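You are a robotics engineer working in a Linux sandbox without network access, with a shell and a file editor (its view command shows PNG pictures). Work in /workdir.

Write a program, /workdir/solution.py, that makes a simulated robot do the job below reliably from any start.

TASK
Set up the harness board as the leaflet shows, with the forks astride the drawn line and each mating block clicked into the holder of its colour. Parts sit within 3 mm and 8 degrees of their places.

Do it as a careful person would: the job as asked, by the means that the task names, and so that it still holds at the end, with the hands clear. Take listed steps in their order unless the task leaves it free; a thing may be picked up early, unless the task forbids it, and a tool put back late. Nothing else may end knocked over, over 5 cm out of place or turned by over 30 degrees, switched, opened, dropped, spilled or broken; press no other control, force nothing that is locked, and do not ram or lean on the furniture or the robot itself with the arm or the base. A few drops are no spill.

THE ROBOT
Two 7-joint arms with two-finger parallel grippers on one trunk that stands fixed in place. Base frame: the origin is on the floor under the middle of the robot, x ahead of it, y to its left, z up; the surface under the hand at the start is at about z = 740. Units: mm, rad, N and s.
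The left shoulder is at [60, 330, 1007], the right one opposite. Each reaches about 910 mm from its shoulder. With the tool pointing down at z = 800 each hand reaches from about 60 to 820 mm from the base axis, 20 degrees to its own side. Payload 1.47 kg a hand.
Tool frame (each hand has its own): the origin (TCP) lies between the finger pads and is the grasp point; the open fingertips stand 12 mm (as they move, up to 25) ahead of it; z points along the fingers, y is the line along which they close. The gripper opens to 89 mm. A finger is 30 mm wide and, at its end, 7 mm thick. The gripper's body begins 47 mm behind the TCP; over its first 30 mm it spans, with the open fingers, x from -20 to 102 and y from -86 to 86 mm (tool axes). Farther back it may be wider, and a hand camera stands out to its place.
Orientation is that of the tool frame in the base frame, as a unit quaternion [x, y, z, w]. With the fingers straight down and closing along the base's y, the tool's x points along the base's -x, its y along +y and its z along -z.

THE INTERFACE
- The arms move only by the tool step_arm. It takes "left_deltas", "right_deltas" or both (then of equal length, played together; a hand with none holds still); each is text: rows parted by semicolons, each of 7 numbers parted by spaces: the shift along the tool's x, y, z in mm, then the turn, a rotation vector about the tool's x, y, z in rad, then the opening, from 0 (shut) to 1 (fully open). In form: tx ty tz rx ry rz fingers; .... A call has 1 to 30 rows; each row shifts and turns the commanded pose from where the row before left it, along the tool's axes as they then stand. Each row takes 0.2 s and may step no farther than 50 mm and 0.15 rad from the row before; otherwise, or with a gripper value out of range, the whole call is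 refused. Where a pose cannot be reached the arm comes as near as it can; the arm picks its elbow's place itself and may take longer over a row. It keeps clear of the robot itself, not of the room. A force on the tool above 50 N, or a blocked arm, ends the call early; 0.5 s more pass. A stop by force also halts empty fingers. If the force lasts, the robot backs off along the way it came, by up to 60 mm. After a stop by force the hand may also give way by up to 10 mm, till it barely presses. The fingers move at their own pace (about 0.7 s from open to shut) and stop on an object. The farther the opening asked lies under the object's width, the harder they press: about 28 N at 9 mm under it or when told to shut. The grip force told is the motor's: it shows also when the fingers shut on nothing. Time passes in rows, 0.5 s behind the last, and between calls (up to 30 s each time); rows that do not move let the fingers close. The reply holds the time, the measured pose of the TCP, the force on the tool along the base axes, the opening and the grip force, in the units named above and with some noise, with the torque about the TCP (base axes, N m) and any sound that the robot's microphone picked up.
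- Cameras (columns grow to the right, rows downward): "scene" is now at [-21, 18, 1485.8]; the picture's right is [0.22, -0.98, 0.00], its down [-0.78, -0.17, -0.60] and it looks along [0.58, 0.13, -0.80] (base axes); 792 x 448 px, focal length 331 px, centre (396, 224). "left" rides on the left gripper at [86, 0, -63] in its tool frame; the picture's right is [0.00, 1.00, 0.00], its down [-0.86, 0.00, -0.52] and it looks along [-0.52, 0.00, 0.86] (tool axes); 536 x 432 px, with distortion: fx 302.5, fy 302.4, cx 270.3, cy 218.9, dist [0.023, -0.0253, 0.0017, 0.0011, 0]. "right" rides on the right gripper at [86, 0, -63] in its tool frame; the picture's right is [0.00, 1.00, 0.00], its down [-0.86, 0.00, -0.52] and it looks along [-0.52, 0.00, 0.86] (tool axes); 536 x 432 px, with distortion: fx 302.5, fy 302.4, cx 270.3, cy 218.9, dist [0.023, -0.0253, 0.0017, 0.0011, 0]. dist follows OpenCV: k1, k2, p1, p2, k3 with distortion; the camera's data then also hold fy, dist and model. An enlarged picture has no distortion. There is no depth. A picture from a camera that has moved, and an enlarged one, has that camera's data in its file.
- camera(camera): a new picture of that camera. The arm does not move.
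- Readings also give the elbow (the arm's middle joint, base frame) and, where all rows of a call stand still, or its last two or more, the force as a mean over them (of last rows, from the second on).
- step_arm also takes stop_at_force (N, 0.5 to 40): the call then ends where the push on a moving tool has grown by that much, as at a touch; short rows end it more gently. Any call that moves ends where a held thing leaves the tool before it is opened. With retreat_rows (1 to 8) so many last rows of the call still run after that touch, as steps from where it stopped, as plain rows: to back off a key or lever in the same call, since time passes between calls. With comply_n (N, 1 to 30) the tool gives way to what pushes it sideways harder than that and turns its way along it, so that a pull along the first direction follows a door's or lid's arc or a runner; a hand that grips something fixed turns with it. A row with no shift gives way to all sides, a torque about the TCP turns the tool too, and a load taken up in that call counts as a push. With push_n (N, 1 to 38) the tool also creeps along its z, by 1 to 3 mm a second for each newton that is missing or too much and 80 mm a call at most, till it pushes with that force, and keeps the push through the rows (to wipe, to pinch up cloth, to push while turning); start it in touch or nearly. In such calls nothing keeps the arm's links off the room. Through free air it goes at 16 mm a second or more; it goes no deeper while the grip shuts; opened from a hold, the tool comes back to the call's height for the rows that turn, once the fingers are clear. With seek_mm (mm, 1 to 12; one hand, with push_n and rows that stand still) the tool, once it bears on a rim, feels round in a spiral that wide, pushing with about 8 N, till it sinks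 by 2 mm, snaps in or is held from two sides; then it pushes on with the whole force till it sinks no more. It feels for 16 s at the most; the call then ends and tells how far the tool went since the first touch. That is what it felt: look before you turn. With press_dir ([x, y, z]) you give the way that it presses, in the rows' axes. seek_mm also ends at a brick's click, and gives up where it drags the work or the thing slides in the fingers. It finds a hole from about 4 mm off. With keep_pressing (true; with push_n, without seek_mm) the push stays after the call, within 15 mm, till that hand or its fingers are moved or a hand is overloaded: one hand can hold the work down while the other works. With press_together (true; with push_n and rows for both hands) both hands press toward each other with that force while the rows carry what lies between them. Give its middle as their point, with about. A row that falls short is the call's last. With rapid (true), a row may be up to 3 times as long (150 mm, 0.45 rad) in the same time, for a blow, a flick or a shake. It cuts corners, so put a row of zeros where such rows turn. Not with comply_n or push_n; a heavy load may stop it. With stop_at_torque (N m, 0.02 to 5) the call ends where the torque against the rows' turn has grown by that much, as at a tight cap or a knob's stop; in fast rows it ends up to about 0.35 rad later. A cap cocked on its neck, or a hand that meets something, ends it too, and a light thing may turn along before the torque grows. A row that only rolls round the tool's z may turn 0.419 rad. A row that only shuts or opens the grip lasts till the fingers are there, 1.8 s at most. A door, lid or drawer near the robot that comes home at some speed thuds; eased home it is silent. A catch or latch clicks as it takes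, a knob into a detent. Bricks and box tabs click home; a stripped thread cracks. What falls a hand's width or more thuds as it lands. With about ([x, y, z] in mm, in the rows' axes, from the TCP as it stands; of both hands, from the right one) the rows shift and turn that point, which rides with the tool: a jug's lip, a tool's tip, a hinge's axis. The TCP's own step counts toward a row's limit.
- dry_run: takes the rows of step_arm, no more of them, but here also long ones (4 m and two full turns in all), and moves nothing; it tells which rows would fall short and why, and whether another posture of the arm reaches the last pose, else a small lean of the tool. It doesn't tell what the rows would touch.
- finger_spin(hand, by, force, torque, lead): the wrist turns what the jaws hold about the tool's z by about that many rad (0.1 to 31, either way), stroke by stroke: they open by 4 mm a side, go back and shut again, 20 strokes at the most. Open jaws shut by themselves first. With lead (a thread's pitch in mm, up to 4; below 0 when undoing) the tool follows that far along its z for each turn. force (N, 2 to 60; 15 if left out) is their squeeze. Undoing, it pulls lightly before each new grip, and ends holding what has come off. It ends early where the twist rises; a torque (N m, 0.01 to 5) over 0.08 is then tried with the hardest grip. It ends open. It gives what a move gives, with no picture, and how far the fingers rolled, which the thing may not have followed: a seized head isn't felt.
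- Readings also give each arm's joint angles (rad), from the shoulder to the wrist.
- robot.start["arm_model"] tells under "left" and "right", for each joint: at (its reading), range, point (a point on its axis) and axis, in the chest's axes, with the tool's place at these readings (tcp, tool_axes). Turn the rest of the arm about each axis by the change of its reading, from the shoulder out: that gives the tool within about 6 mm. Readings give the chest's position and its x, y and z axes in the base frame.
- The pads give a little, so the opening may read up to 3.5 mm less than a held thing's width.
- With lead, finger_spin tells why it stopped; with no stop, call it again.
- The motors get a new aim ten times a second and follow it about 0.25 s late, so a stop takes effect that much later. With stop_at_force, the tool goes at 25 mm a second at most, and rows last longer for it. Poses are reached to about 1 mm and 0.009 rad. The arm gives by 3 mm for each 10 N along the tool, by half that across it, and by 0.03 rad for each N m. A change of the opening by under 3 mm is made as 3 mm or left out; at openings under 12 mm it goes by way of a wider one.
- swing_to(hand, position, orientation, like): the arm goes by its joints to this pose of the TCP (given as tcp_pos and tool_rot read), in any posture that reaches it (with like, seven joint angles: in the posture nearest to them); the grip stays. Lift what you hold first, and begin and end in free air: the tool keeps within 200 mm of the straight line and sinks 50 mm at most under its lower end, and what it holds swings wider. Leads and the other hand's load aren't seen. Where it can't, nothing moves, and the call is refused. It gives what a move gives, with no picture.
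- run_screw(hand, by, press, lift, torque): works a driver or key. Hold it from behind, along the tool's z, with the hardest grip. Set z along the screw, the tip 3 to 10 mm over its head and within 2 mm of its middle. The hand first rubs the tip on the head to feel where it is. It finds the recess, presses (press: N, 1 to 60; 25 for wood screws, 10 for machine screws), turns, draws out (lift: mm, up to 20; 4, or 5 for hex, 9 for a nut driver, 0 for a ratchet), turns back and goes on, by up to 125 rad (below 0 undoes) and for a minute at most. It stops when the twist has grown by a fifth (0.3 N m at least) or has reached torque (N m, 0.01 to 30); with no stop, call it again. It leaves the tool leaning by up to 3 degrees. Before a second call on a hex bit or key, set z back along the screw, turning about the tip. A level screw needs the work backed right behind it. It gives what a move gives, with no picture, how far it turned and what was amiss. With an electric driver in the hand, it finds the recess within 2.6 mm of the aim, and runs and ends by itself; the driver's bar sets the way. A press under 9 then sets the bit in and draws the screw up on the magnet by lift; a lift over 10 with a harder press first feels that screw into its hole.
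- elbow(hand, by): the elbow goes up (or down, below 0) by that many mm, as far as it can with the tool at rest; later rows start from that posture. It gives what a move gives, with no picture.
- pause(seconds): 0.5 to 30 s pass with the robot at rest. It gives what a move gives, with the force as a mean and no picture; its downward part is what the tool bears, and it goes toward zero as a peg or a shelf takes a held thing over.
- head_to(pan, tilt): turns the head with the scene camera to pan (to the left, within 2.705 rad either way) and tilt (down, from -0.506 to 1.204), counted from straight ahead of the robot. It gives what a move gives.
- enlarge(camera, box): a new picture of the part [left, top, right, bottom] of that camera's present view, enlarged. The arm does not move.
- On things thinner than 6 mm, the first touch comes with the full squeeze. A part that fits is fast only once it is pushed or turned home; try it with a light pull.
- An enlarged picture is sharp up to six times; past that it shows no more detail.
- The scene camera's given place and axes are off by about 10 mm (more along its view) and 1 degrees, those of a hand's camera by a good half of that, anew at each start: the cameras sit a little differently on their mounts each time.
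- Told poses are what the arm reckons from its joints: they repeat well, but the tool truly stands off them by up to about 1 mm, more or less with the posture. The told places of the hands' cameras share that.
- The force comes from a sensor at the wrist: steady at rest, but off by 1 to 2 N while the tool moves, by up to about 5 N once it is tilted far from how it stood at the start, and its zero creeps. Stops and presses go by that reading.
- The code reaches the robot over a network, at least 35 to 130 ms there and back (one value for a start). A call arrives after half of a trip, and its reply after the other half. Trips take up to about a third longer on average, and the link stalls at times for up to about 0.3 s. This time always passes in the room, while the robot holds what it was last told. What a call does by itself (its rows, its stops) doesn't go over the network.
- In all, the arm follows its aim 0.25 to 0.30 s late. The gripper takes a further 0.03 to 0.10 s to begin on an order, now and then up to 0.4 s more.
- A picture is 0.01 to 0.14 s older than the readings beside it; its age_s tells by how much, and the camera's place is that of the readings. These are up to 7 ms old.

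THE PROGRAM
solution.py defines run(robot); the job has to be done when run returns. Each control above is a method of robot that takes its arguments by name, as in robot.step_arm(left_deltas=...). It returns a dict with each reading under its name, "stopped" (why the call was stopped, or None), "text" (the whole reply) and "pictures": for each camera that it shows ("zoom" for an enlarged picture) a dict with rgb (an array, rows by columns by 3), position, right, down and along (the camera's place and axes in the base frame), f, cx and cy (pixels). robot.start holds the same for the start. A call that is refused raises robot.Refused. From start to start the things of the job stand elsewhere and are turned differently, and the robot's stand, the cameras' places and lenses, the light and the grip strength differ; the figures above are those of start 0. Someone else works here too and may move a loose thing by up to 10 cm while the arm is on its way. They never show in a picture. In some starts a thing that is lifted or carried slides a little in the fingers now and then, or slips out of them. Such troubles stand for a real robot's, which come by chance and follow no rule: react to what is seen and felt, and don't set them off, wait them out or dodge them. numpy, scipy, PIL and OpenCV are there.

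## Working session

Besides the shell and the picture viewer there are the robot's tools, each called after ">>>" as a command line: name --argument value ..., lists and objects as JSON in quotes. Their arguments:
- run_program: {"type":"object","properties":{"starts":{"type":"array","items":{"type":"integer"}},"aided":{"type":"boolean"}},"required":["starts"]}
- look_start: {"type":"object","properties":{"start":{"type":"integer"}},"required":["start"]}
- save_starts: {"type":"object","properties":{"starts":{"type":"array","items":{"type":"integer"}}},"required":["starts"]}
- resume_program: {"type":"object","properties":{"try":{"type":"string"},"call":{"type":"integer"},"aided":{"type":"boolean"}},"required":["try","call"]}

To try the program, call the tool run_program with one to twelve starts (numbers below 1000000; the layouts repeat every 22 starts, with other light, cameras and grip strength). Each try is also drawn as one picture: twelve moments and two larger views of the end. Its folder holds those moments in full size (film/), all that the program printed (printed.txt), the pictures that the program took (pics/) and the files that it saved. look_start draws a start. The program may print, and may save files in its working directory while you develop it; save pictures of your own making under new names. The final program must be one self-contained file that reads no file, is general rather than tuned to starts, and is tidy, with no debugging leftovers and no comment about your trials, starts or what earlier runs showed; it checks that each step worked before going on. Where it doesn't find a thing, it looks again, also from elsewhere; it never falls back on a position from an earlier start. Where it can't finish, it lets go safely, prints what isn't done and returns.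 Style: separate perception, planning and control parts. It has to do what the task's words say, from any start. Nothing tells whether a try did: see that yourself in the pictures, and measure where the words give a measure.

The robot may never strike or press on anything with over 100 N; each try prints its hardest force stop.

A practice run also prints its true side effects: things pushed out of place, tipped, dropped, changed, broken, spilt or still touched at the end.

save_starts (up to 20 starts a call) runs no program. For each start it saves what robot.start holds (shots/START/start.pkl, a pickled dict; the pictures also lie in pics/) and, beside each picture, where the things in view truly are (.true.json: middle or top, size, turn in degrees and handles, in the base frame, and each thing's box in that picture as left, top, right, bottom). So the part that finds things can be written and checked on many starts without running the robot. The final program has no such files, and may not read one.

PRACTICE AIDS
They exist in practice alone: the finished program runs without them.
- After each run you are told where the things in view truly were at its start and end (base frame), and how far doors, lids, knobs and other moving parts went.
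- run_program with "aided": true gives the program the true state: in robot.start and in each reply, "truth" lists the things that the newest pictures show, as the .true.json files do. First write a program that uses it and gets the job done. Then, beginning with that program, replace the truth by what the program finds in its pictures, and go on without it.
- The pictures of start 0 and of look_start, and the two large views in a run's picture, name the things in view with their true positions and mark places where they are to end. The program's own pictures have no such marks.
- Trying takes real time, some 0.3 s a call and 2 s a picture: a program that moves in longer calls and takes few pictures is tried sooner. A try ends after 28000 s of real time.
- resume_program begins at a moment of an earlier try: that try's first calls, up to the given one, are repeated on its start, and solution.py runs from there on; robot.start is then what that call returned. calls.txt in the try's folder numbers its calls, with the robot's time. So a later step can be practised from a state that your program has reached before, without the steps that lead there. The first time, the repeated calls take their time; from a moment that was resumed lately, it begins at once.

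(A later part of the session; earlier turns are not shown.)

View /workdir/dev/a.png

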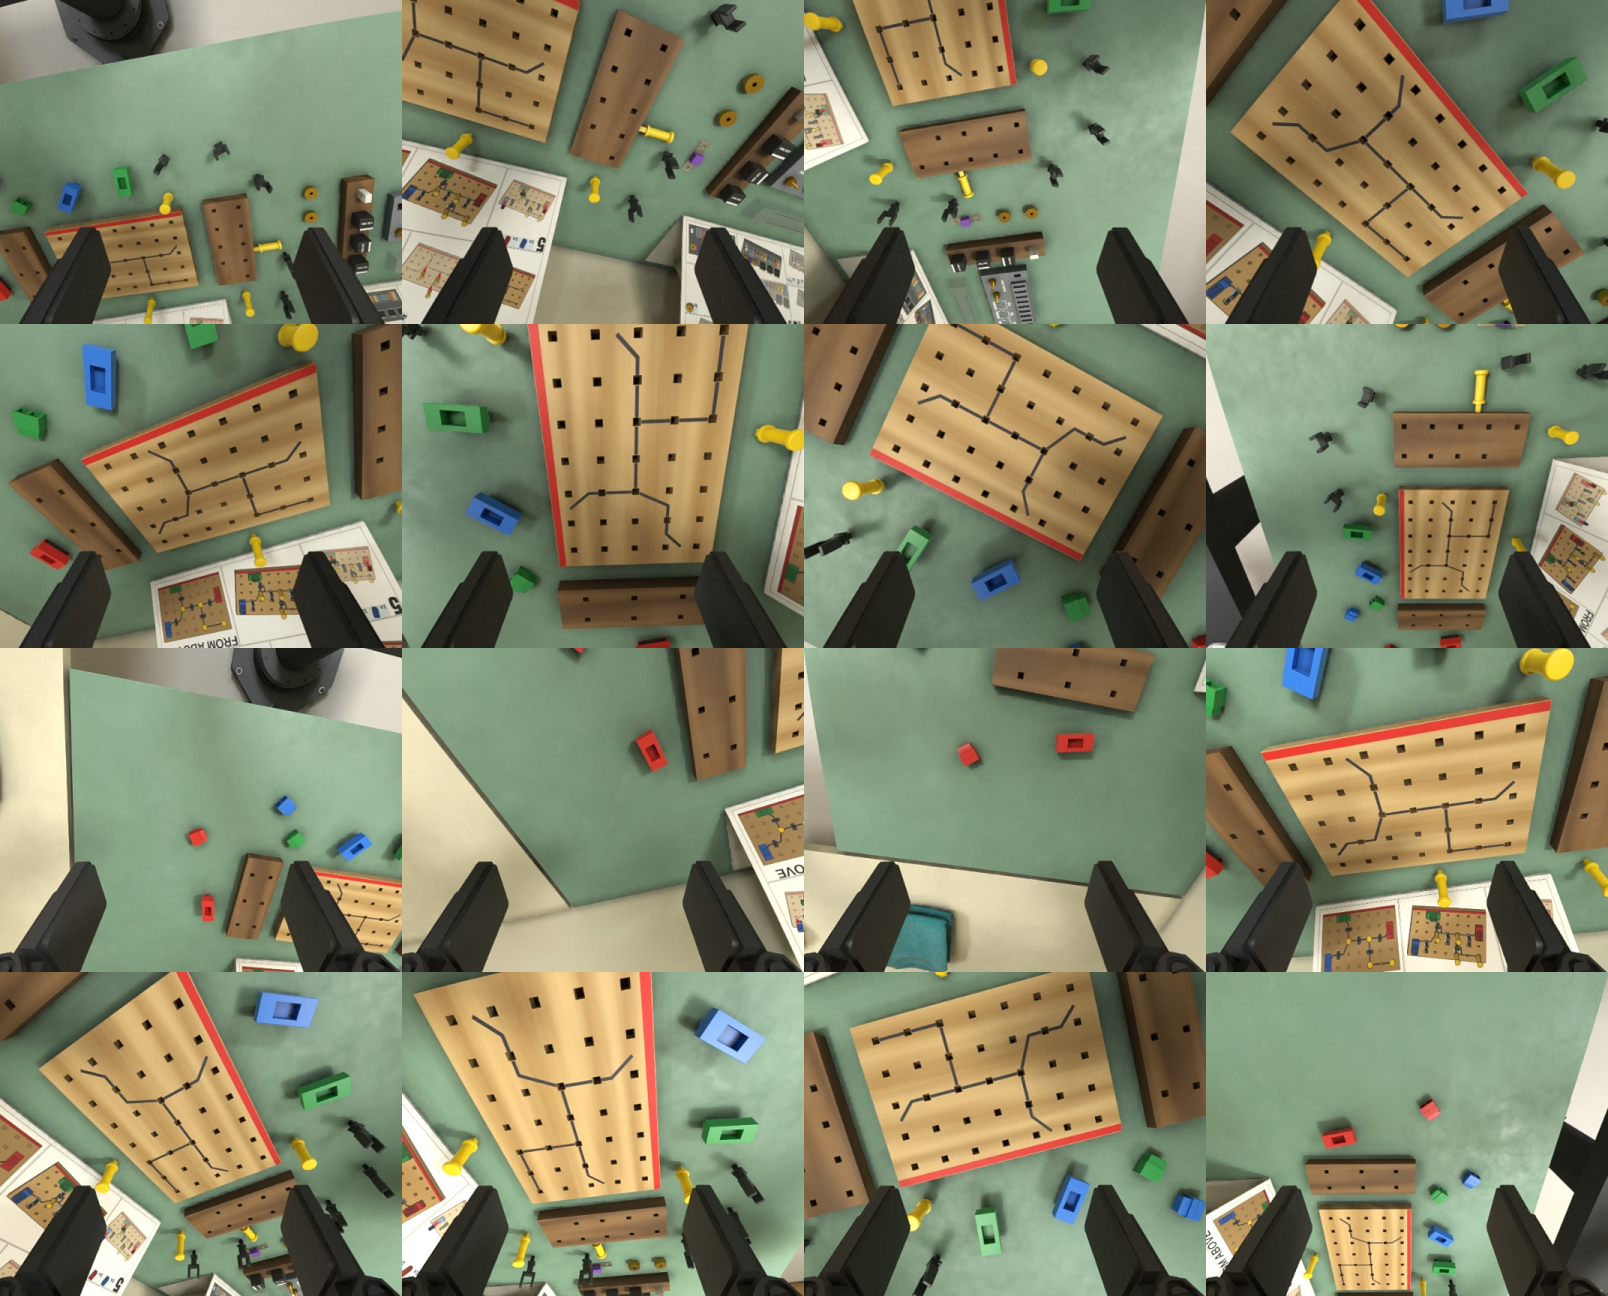

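>>> run_program --starts '[23,24,25,26,27,28,29,30,31,32]' --aided true

```text
start 23: the program ran to its end; ended at 80 s after 54 calls; force stops 0; side effects: none; picture: runs/014_start23/film.png
truly, at the start (base frame, mm): harness board middle [525.0, -101.0, 750.0], turned 1.0 degrees; wire fork middle [516.0, 62.0, 747.0], turned -26.0 degrees; wire fork middle [440.0, 174.0, 771.0], turned 96.0 degrees; wire fork middle [731.0, 58.0, 771.0], turned 175.0 degrees; wire fork middle [424.0, 79.0, 771.0], turned 15.0 degrees; wire fork middle [518.0, 305.0, 771.0], turned 85.0 degrees; corner post middle [275.0, 51.0, 770.0], turned 124.0 degrees; corner post middle [771.0, 187.0, 770.0], turned 145.0 degrees; corner post middle [641.0, 259.0, 770.0], turned 23.0 degrees; corner post middle [377.0, 37.0, 770.0], turned -117.0 degrees; green holder middle [798.0, -403.0, 755.0], turned 29.0 degrees; red holder middle [562.0, -506.0, 755.0], turned 141.0 degrees; blue holder middle [421.0, -277.0, 755.0], turned -65.0 degrees; green mating block middle [432.0, -357.0, 749.0], turned 0.0 degrees; red mating block middle [673.0, -358.0, 749.0], turned 175.0 degrees; blue mating block middle [547.0, -424.0, 749.0], turned 27.0 degrees
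truly, at the end (base frame, mm): harness board middle [525.0, -101.0, 750.0], turned 1.0 degrees; wire fork middle [516.0, 62.0, 747.0], turned -26.0 degrees; wire fork middle [440.0, 174.0, 771.0], turned 96.0 degrees; wire fork middle [731.0, 58.0, 771.0], turned 175.0 degrees; wire fork middle [424.0, 79.0, 771.0], turned 15.0 degrees; wire fork middle [518.0, 305.0, 771.0], turned 85.0 degrees; corner post middle [275.0, 51.0, 770.0], turned 124.0 degrees; corner post middle [771.0, 187.0, 770.0], turned 145.0 degrees; corner post middle [641.0, 259.0, 770.0], turned 23.0 degrees; corner post middle [377.0, 37.0, 770.0], turned -117.0 degrees; green holder middle [798.0, -403.0, 755.0], turned 29.0 degrees; red holder middle [562.0, -506.0, 755.0], turned 141.0 degrees; blue holder middle [421.0, -277.0, 755.0], turned -65.0 degrees; green mating block middle [432.0, -357.0, 749.0], turned 0.0 degrees; red mating block middle [673.0, -358.0, 749.0], turned 175.0 degrees; blue mating block middle [547.0, -424.0, 749.0], turned 27.0 degrees
calls 55 real 65 in robot 63

start 24: the program ran to its end; ended at 74 s after 52 calls; force stops 0; side effects: none; picture: runs/014_start24/film.png
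truly, at the start (base frame, mm): harness board middle [604.0, 75.0, 750.0], turned -92.0 degrees; wire fork middle [373.0, 393.0, 771.0], turned -3.0 degrees; wire fork middle [438.0, 100.0, 771.0], turned 101.0 degrees; wire fork middle [738.0, 332.0, 771.0], turned 167.0 degrees; wire fork middle [357.0, 214.0, 771.0], turned -30.0 degrees; wire fork middle [693.0, 269.0, 771.0], turned 61.0 degrees; corner post middle [636.0, 417.0, 770.0], turned 102.0 degrees; corner post middle [744.0, 229.0, 770.0], turned -25.0 degrees; corner post middle [448.0, 175.0, 770.0], turned 137.0 degrees; corner post middle [520.0, 455.0, 770.0], turned -120.0 degrees; green holder middle [765.0, -187.0, 758.0], turned -43.0 degrees; red holder middle [425.0, -48.0, 755.0], turned -114.0 degrees; blue holder middle [372.0, 59.0, 755.0], turned -18.0 degrees; green mating block middle [304.0, -56.0, 749.0], turned 129.0 degrees; red mating block middle [431.0, -122.0, 749.0], turned 39.0 degrees; blue mating block middle [690.0, -276.0, 749.0], turned -100.0 degrees
truly, at the end (base frame, mm): harness board middle [604.0, 75.0, 750.0], turned -92.0 degrees; wire fork middle [373.0, 393.0, 771.0], turned -3.0 degrees; wire fork middle [438.0, 100.0, 771.0], turned 101.0 degrees; wire fork middle [738.0, 332.0, 771.0], turned 167.0 degrees; wire fork middle [357.0, 214.0, 771.0], turned -30.0 degrees; wire fork middle [693.0, 269.0, 771.0], turned 61.0 degrees; corner post middle [636.0, 417.0, 770.0], turned 102.0 degrees; corner post middle [744.0, 229.0, 770.0], turned -25.0 degrees; corner post middle [448.0, 175.0, 770.0], turned 137.0 degrees; corner post middle [520.0, 455.0, 770.0], turned -120.0 degrees; green holder middle [765.0, -187.0, 758.0], turned -43.0 degrees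; red holder middle [425.0, -48.0, 755.0], turned -114.0 degrees; blue holder middle [372.0, 59.0, 755.0], turned -18.0 degrees; green mating block middle [304.0, -56.0, 749.0], turned 129.0 degrees; red mating block middle [431.0, -122.0, 749.0], turned 39.0 degrees; blue mating block middle [690.0, -276.0, 749.0], turned -100.0 degrees
calls 53 real 64 in robot 63

start 25: the program ran to its end; ended at 80 s after 53 calls; force stops 0; side effects: none; picture: runs/014_start25/film.png
truly, at the start (base frame, mm): harness board middle [587.0, -60.0, 750.0], turned -90.0 degrees; wire fork middle [412.0, 32.0, 771.0], turned -5.0 degrees; wire fork middle [309.0, -55.0, 771.0], turned 127.0 degrees; wire fork middle [417.0, -76.0, 771.0], turned -176.0 degrees; wire fork middle [730.0, -98.0, 771.0], turned 103.0 degrees; wire fork middle [673.0, 283.0, 771.0], turned -89.0 degrees; corner post middle [354.0, 171.0, 770.0], turned -116.0 degrees; corner post middle [611.0, 246.0, 770.0], turned 40.0 degrees; corner post middle [513.0, 270.0, 770.0], turned -76.0 degrees; corner post middle [743.0, 54.0, 770.0], turned -158.0 degrees; green holder middle [784.0, -335.0, 755.0], turned -67.0 degrees; red holder middle [516.0, -385.0, 753.0], turned -176.0 degrees; blue holder middle [362.0, -360.0, 753.0], turned 128.0 degrees; green mating block middle [727.0, -168.0, 749.0], turned 28.0 degrees; red mating block middle [598.0, -408.0, 749.0], turned 33.0 degrees; blue mating block middle [401.0, -132.0, 749.0], turned -48.0 degrees
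truly, at the end (base frame, mm): harness board middle [587.0, -60.0, 750.0], turned -90.0 degrees; wire fork middle [412.0, 32.0, 771.0], turned -5.0 degrees; wire fork middle [309.0, -55.0, 771.0], turned 127.0 degrees; wire fork middle [417.0, -76.0, 771.0], turned -176.0 degrees; wire fork middle [730.0, -98.0, 771.0], turned 103.0 degrees; wire fork middle [673.0, 283.0, 771.0], turned -89.0 degrees; corner post middle [354.0, 171.0, 770.0], turned -116.0 degrees; corner post middle [611.0, 246.0, 770.0], turned 40.0 degrees; corner post middle [513.0, 270.0, 770.0], turned -76.0 degrees; corner post middle [743.0, 54.0, 770.0], turned -158.0 degrees; green holder middle [784.0, -335.0, 755.0], turned -67.0 degrees; red holder middle [516.0, -385.0, 753.0], turned -176.0 degrees; blue holder middle [362.0, -360.0, 753.0], turned 128.0 degrees; green mating block middle [727.0, -168.0, 749.0], turned 28.0 degrees; red mating block middle [598.0, -408.0, 749.0], turned 33.0 degrees; blue mating block middle [401.0, -132.0, 749.0], turned -48.0 degrees
calls 54 real 64 in robot 63

start 26: the program ran to its end; ended at 83 s after 54 calls; force stops 0; side effects: none; picture: runs/014_start26/film.png
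truly, at the start (base frame, mm): harness board middle [488.0, 66.0, 750.0], turned -1.0 degrees; wire fork middle [557.0, 205.0, 771.0], turned -131.0 degrees; wire fork middle [376.0, 248.0, 771.0], turned -87.0 degrees; wire fork middle [688.0, 378.0, 771.0], turned -178.0 degrees; wire fork middle [720.0, 209.0, 771.0], turned 10.0 degrees; wire fork middle [729.0, 324.0, 771.0], turned -177.0 degrees; corner post middle [508.0, 387.0, 770.0], turned -64.0 degrees; corner post middle [814.0, 314.0, 770.0], turned -164.0 degrees; corner post middle [636.0, 365.0, 770.0], turned -48.0 degrees; corner post middle [439.0, 264.0, 770.0], turned 46.0 degrees; green holder middle [434.0, -223.0, 755.0], turned -95.0 degrees; red holder middle [457.0, -91.0, 755.0], turned 123.0 degrees; blue holder middle [556.0, -315.0, 755.0], turned 110.0 degrees; green mating block middle [704.0, -315.0, 749.0], turned -119.0 degrees; red mating block middle [711.0, -84.0, 749.0], turned -134.0 degrees; blue mating block middle [641.0, -280.0, 749.0], turned -177.0 degrees
truly, at the end (base frame, mm): harness board middle [488.0, 66.0, 750.0], turned -1.0 degrees; wire fork middle [557.0, 205.0, 771.0], turned -131.0 degrees; wire fork middle [376.0, 248.0, 771.0], turned -87.0 degrees; wire fork middle [688.0, 378.0, 771.0], turned -178.0 degrees; wire fork middle [720.0, 209.0, 771.0], turned 10.0 degrees; wire fork middle [729.0, 324.0, 771.0], turned -177.0 degrees; corner post middle [508.0, 387.0, 770.0], turned -64.0 degrees; corner post middle [814.0, 314.0, 770.0], turned -164.0 degrees; corner post middle [636.0, 365.0, 770.0], turned -48.0 degrees; corner post middle [439.0, 264.0, 770.0], turned 46.0 degrees; green holder middle [434.0, -223.0, 755.0], turned -95.0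 degrees; red holder middle [457.0, -91.0, 755.0], turned 123.0 degrees; blue holder middle [556.0, -315.0, 755.0], turned 110.0 degrees; green mating block middle [704.0, -315.0, 749.0], turned -119.0 degrees; red mating block middle [711.0, -84.0, 749.0], turned -134.0 degrees; blue mating block middle [641.0, -280.0, 749.0], turned -177.0 degrees
calls 55 real 70 in robot 69

start 27: the program ran to its end; ended at 84 s after 53 calls; force stops 0; side effects: none; picture: runs/014_start27/film.png
truly, at the start (base frame, mm): harness board middle [579.0, 117.0, 750.0], turned -91.0 degrees; wire fork middle [498.0, 454.0, 771.0], turned 104.0 degrees; wire fork middle [379.0, 336.0, 771.0], turned 32.0 degrees; wire fork middle [741.0, 344.0, 771.0], turned 153.0 degrees; wire fork middle [435.0, 295.0, 771.0], turned -62.0 degrees; wire fork middle [372.0, 64.0, 771.0], turned -25.0 degrees; corner post middle [646.0, 426.0, 770.0], turned -62.0 degrees; corner post middle [424.0, 188.0, 770.0], turned 86.0 degrees; corner post middle [404.0, 440.0, 770.0], turned -34.0 degrees; corner post middle [724.0, 132.0, 770.0], turned -43.0 degrees; green holder middle [482.0, -336.0, 755.0], turned -94.0 degrees; red holder middle [692.0, -297.0, 755.0], turned -127.0 degrees; blue holder middle [799.0, -175.0, 755.0], turned -2.0 degrees; green mating block middle [720.0, 43.0, 749.0], turned -150.0 degrees; red mating block middle [304.0, 27.0, 749.0], turned -131.0 degrees; blue mating block middle [686.0, -224.0, 749.0], turned -43.0 degrees
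truly, at the end (base frame, mm): harness board middle [579.0, 117.0, 750.0], turned -91.0 degrees; wire fork middle [498.0, 454.0, 771.0], turned 104.0 degrees; wire fork middle [379.0, 336.0, 771.0], turned 32.0 degrees; wire fork middle [741.0, 344.0, 771.0], turned 153.0 degrees; wire fork middle [435.0, 295.0, 771.0], turned -62.0 degrees; wire fork middle [372.0, 64.0, 771.0], turned -25.0 degrees; corner post middle [646.0, 426.0, 770.0], turned -62.0 degrees; corner post middle [424.0, 188.0, 770.0], turned 86.0 degrees; corner post middle [404.0, 440.0, 770.0], turned -34.0 degrees; corner post middle [724.0, 132.0, 770.0], turned -43.0 degrees; green holder middle [482.0, -336.0, 755.0], turned -94.0 degrees; red holder middle [692.0, -297.0, 755.0], turned -127.0 degrees; blue holder middle [799.0, -175.0, 755.0], turned -2.0 degrees; green mating block middle [720.0, 43.0, 749.0], turned -150.0 degrees; red mating block middle [304.0, 27.0, 749.0], turned -131.0 degrees; blue mating block middle [686.0, -224.0, 749.0], turned -43.0 degrees
calls 54 real 67 in robot 66

start 28: the program ran to its end; ended at 77 s after 53 calls; force stops 0; side effects: none; picture: runs/014_start28/film.png
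truly, at the start (base frame, mm): harness board middle [687.0, 90.0, 750.0], turned -90.0 degrees; wire fork middle [822.0, 264.0, 771.0], turned 16.0 degrees; wire fork middle [624.0, 432.0, 771.0], turned 54.0 degrees; wire fork middle [769.0, 416.0, 771.0], turned -144.0 degrees; wire fork middle [427.0, 226.0, 771.0], turned -132.0 degrees; wire fork middle [723.0, 433.0, 771.0], turned 73.0 degrees; corner post middle [540.0, 261.0, 770.0], turned -125.0 degrees; corner post middle [494.0, 147.0, 770.0], turned 136.0 degrees; corner post middle [842.0, 319.0, 770.0], turned 54.0 degrees; corner post middle [493.0, 311.0, 770.0], turned -107.0 degrees; green holder middle [451.0, 34.0, 755.0], turned 81.0 degrees; red holder middle [487.0, -169.0, 755.0], turned 83.0 degrees; blue holder middle [591.0, -245.0, 755.0], turned -142.0 degrees; green mating block middle [833.0, 47.0, 749.0], turned -119.0 degrees; red mating block middle [832.0, -260.0, 749.0], turned 105.0 degrees; blue mating block middle [503.0, -27.0, 749.0], turned 25.0 degrees
truly, at the end (base frame, mm): harness board middle [687.0, 90.0, 750.0], turned -90.0 degrees; wire fork middle [822.0, 264.0, 771.0], turned 16.0 degrees; wire fork middle [624.0, 432.0, 771.0], turned 54.0 degrees; wire fork middle [769.0, 416.0, 771.0], turned -144.0 degrees; wire fork middle [427.0, 226.0, 771.0], turned -132.0 degrees; wire fork middle [723.0, 433.0, 771.0], turned 73.0 degrees; corner post middle [540.0, 261.0, 770.0], turned -125.0 degrees; corner post middle [494.0, 147.0, 770.0], turned 136.0 degrees; corner post middle [842.0, 319.0, 770.0], turned 54.0 degrees; corner post middle [493.0, 311.0, 770.0], turned -107.0 degrees; green holder middle [451.0, 34.0, 755.0], turned 81.0 degrees; red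 holder middle [487.0, -169.0, 755.0], turned 83.0 degrees; blue holder middle [591.0, -245.0, 755.0], turned -142.0 degrees; green mating block middle [833.0, 47.0, 749.0], turned -119.0 degrees; red mating block middle [832.0, -260.0, 749.0], turned 105.0 degrees; blue mating block middle [503.0, -27.0, 749.0], turned 25.0 degrees
calls 54 real 64 in robot 62

start 29: the program ran to its end; ended at 79 s after 54 calls; force stops 0; side effects: none; picture: runs/014_start29/film.png
truly, at the start (base frame, mm): harness board middle [509.0, 74.0, 750.0], turned 1.0 degrees; wire fork middle [517.0, 231.0, 771.0], turned 14.0 degrees; wire fork middle [404.0, 343.0, 771.0], turned -159.0 degrees; wire fork middle [578.0, 448.0, 771.0], turned -105.0 degrees; wire fork middle [620.0, 408.0, 771.0], turned 138.0 degrees; wire fork middle [688.0, 214.0, 771.0], turned -43.0 degrees; corner post middle [744.0, 79.0, 770.0], turned 136.0 degrees; corner post middle [392.0, 240.0, 770.0], turned 111.0 degrees; corner post middle [378.0, 295.0, 770.0], turned 141.0 degrees; corner post middle [743.0, 194.0, 770.0], turned -165.0 degrees; green holder middle [411.0, -80.0, 755.0], turned 5.0 degrees; red holder middle [539.0, -345.0, 755.0], turned -46.0 degrees; blue holder middle [640.0, -219.0, 755.0], turned 27.0 degrees; green mating block middle [607.0, -299.0, 749.0], turned -59.0 degrees; red mating block middle [744.0, 22.0, 749.0], turned -135.0 degrees; blue mating block middle [319.0, -28.0, 749.0], turned 54.0 degrees
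truly, at the end (base frame, mm): harness board middle [509.0, 74.0, 750.0], turned 1.0 degrees; wire fork middle [517.0, 231.0, 771.0], turned 14.0 degrees; wire fork middle [404.0, 343.0, 771.0], turned -159.0 degrees; wire fork middle [578.0, 448.0, 771.0], turned -105.0 degrees; wire fork middle [620.0, 408.0, 771.0], turned 138.0 degrees; wire fork middle [688.0, 214.0, 771.0], turned -43.0 degrees; corner post middle [744.0, 79.0, 770.0], turned 136.0 degrees; corner post middle [392.0, 240.0, 770.0], turned 111.0 degrees; corner post middle [378.0, 295.0, 770.0], turned 141.0 degrees; corner post middle [743.0, 194.0, 770.0], turned -165.0 degrees; green holder middle [411.0, -80.0, 755.0], turned 5.0 degrees; red holder middle [539.0, -345.0, 755.0], turned -46.0 degrees; blue holder middle [640.0, -219.0, 755.0], turned 27.0 degrees; green mating block middle [607.0, -299.0, 749.0], turned -59.0 degrees; red mating block middle [744.0, 22.0, 749.0], turned -135.0 degrees; blue mating block middle [319.0, -28.0, 749.0], turned 54.0 degrees
calls 55 real 68 in robot 67

start 30: the program ran to its end; ended at 86 s after 54 calls; force stops 0; side effects: none; picture: runs/014_start30/film.png
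truly, at the start (base frame, mm): harness board middle [587.0, -60.0, 750.0], turned -90.0 degrees; wire fork middle [750.0, 91.0, 771.0], turned -14.0 degrees; wire fork middle [413.0, 189.0, 771.0], turned -32.0 degrees; wire fork middle [735.0, 225.0, 771.0], turned 68.0 degrees; wire fork middle [583.0, 335.0, 752.0], turned -92.0 degrees; wire fork middle [750.0, 48.0, 771.0], turned -78.0 degrees; corner post middle [562.0, 277.0, 750.0], turned 61.0 degrees; corner post middle [433.0, 8.0, 770.0], turned -96.0 degrees; corner post middle [374.0, 40.0, 770.0], turned 139.0 degrees; corner post middle [402.0, 230.0, 770.0], turned 178.0 degrees; green holder middle [535.0, -396.0, 755.0], turned -167.0 degrees; red holder middle [730.0, -82.0, 755.0], turned -127.0 degrees; blue holder middle [404.0, -108.0, 755.0], turned -131.0 degrees; green mating block middle [774.0, -330.0, 749.0], turned -148.0 degrees; red mating block middle [746.0, -178.0, 749.0], turned 12.0 degrees; blue mating block middle [428.0, -419.0, 749.0], turned 125.0 degrees
truly, at the end (base frame, mm): harness board middle [587.0, -60.0, 750.0], turned -90.0 degrees; wire fork middle [750.0, 91.0, 771.0], turned -14.0 degrees; wire fork middle [413.0, 189.0, 771.0], turned -32.0 degrees; wire fork middle [735.0, 225.0, 771.0], turned 68.0 degrees; wire fork middle [583.0, 335.0, 752.0], turned -92.0 degrees; wire fork middle [750.0, 48.0, 771.0], turned -78.0 degrees; corner post middle [562.0, 277.0, 750.0], turned 61.0 degrees; corner post middle [433.0, 8.0, 770.0], turned -96.0 degrees; corner post middle [374.0, 40.0, 770.0], turned 139.0 degrees; corner post middle [402.0, 230.0, 770.0], turned 178.0 degrees; green holder middle [535.0, -396.0, 755.0], turned -167.0 degrees; red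 holder middle [730.0, -82.0, 755.0], turned -127.0 degrees; blue holder middle [404.0, -108.0, 755.0], turned -131.0 degrees; green mating block middle [774.0, -330.0, 749.0], turned -148.0 degrees; red mating block middle [746.0, -178.0, 749.0], turned 12.0 degrees; blue mating block middle [428.0, -419.0, 749.0], turned 125.0 degrees
calls 55 real 69 in robot 67

start 31: the program ran to its end; ended at 84 s after 55 calls; force stops 0; side effects: none; picture: runs/014_start31/film.png
truly, at the start (base frame, mm): harness board middle [593.0, 7.0, 750.0], turned -89.0 degrees; wire fork middle [408.0, 145.0, 771.0], turned 159.0 degrees; wire fork middle [659.0, 344.0, 771.0], turned -74.0 degrees; wire fork middle [357.0, 113.0, 771.0], turned 150.0 degrees; wire fork middle [411.0, 24.0, 771.0], turned -63.0 degrees; wire fork middle [559.0, 327.0, 771.0], turned 48.0 degrees; corner post middle [439.0, -79.0, 770.0], turned 100.0 degrees; corner post middle [790.0, 242.0, 770.0], turned -89.0 degrees; corner post middle [714.0, 325.0, 770.0], turned -96.0 degrees; corner post middle [734.0, 91.0, 770.0], turned 10.0 degrees; green holder middle [411.0, -198.0, 755.0], turned 167.0 degrees; red holder middle [544.0, -354.0, 755.0], turned 102.0 degrees; blue holder middle [617.0, -369.0, 755.0], turned -9.0 degrees; green mating block middle [770.0, -340.0, 749.0], turned -125.0 degrees; red mating block middle [734.0, 6.0, 749.0], turned 80.0 degrees; blue mating block middle [446.0, -134.0, 749.0], turned -114.0 degrees
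truly, at the end (base frame, mm): harness board middle [593.0, 7.0, 750.0], turned -89.0 degrees; wire fork middle [408.0, 145.0, 771.0], turned 159.0 degrees; wire fork middle [659.0, 344.0, 771.0], turned -74.0 degrees; wire fork middle [357.0, 113.0, 771.0], turned 150.0 degrees; wire fork middle [411.0, 24.0, 771.0], turned -63.0 degrees; wire fork middle [559.0, 327.0, 771.0], turned 48.0 degrees; corner post middle [439.0, -79.0, 770.0], turned 100.0 degrees; corner post middle [790.0, 242.0, 770.0], turned -89.0 degrees; corner post middle [714.0, 325.0, 770.0], turned -96.0 degrees; corner post middle [734.0, 91.0, 770.0], turned 10.0 degrees; green holder middle [411.0, -198.0, 755.0], turned 167.0 degrees; red holder middle [544.0, -354.0, 755.0], turned 102.0 degrees; blue holder middle [617.0, -369.0, 755.0], turned -9.0 degrees; green mating block middle [770.0, -340.0, 749.0], turned -125.0 degrees; red mating block middle [734.0, 6.0, 749.0], turned 80.0 degrees; blue mating block middle [446.0, -134.0, 749.0], turned -114.0 degrees
calls 56 real 68 in robot 67

start 32: the program ran to its end; ended at 81 s after 52 calls; force stops 0; side effects: none; picture: runs/014_start32/film.png
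truly, at the start (base frame, mm): harness board middle [637.0, 40.0, 750.0], turned -90.0 degrees; wire fork middle [766.0, 352.0, 771.0], turned 79.0 degrees; wire fork middle [482.0, 277.0, 771.0], turned 164.0 degrees; wire fork middle [475.0, 123.0, 771.0], turned 16.0 degrees; wire fork middle [662.0, 375.0, 771.0], turned -154.0 degrees; wire fork middle [390.0, 344.0, 771.0], turned 109.0 degrees; corner post middle [577.0, 359.0, 770.0], turned 111.0 degrees; corner post middle [771.0, 189.0, 770.0], turned -50.0 degrees; corner post middle [779.0, 98.0, 770.0], turned -103.0 degrees; corner post middle [720.0, 403.0, 770.0], turned 27.0 degrees; green holder middle [778.0, -186.0, 755.0], turned 128.0 degrees; red holder middle [432.0, -189.0, 755.0], turned 72.0 degrees; blue holder middle [516.0, -347.0, 755.0], turned -100.0 degrees; green mating block middle [505.0, -275.0, 749.0], turned 18.0 degrees; red mating block middle [692.0, -281.0, 749.0], turned 30.0 degrees; blue mating block middle [588.0, -305.0, 749.0], turned -177.0 degrees
truly, at the end (base frame, mm): harness board middle [637.0, 40.0, 750.0], turned -90.0 degrees; wire fork middle [766.0, 352.0, 771.0], turned 79.0 degrees; wire fork middle [482.0, 277.0, 771.0], turned 164.0 degrees; wire fork middle [475.0, 123.0, 771.0], turned 16.0 degrees; wire fork middle [662.0, 375.0, 771.0], turned -154.0 degrees; wire fork middle [390.0, 344.0, 771.0], turned 109.0 degrees; corner post middle [577.0, 359.0, 770.0], turned 111.0 degrees; corner post middle [771.0, 189.0, 770.0], turned -50.0 degrees; corner post middle [779.0, 98.0, 770.0], turned -103.0 degrees; corner post middle [720.0, 403.0, 770.0], turned 27.0 degrees; green holder middle [778.0, -186.0, 755.0], turned 128.0 degrees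; red holder middle [432.0, -189.0, 755.0], turned 72.0 degrees; blue holder middle [516.0, -347.0, 755.0], turned -100.0 degrees; green mating block middle [505.0, -275.0, 749.0], turned 18.0 degrees; red mating block middle [692.0, -281.0, 749.0], turned 30.0 degrees; blue mating block middle [588.0, -305.0, 749.0], turned -177.0 degrees
calls 53 real 65 in robot 64
```

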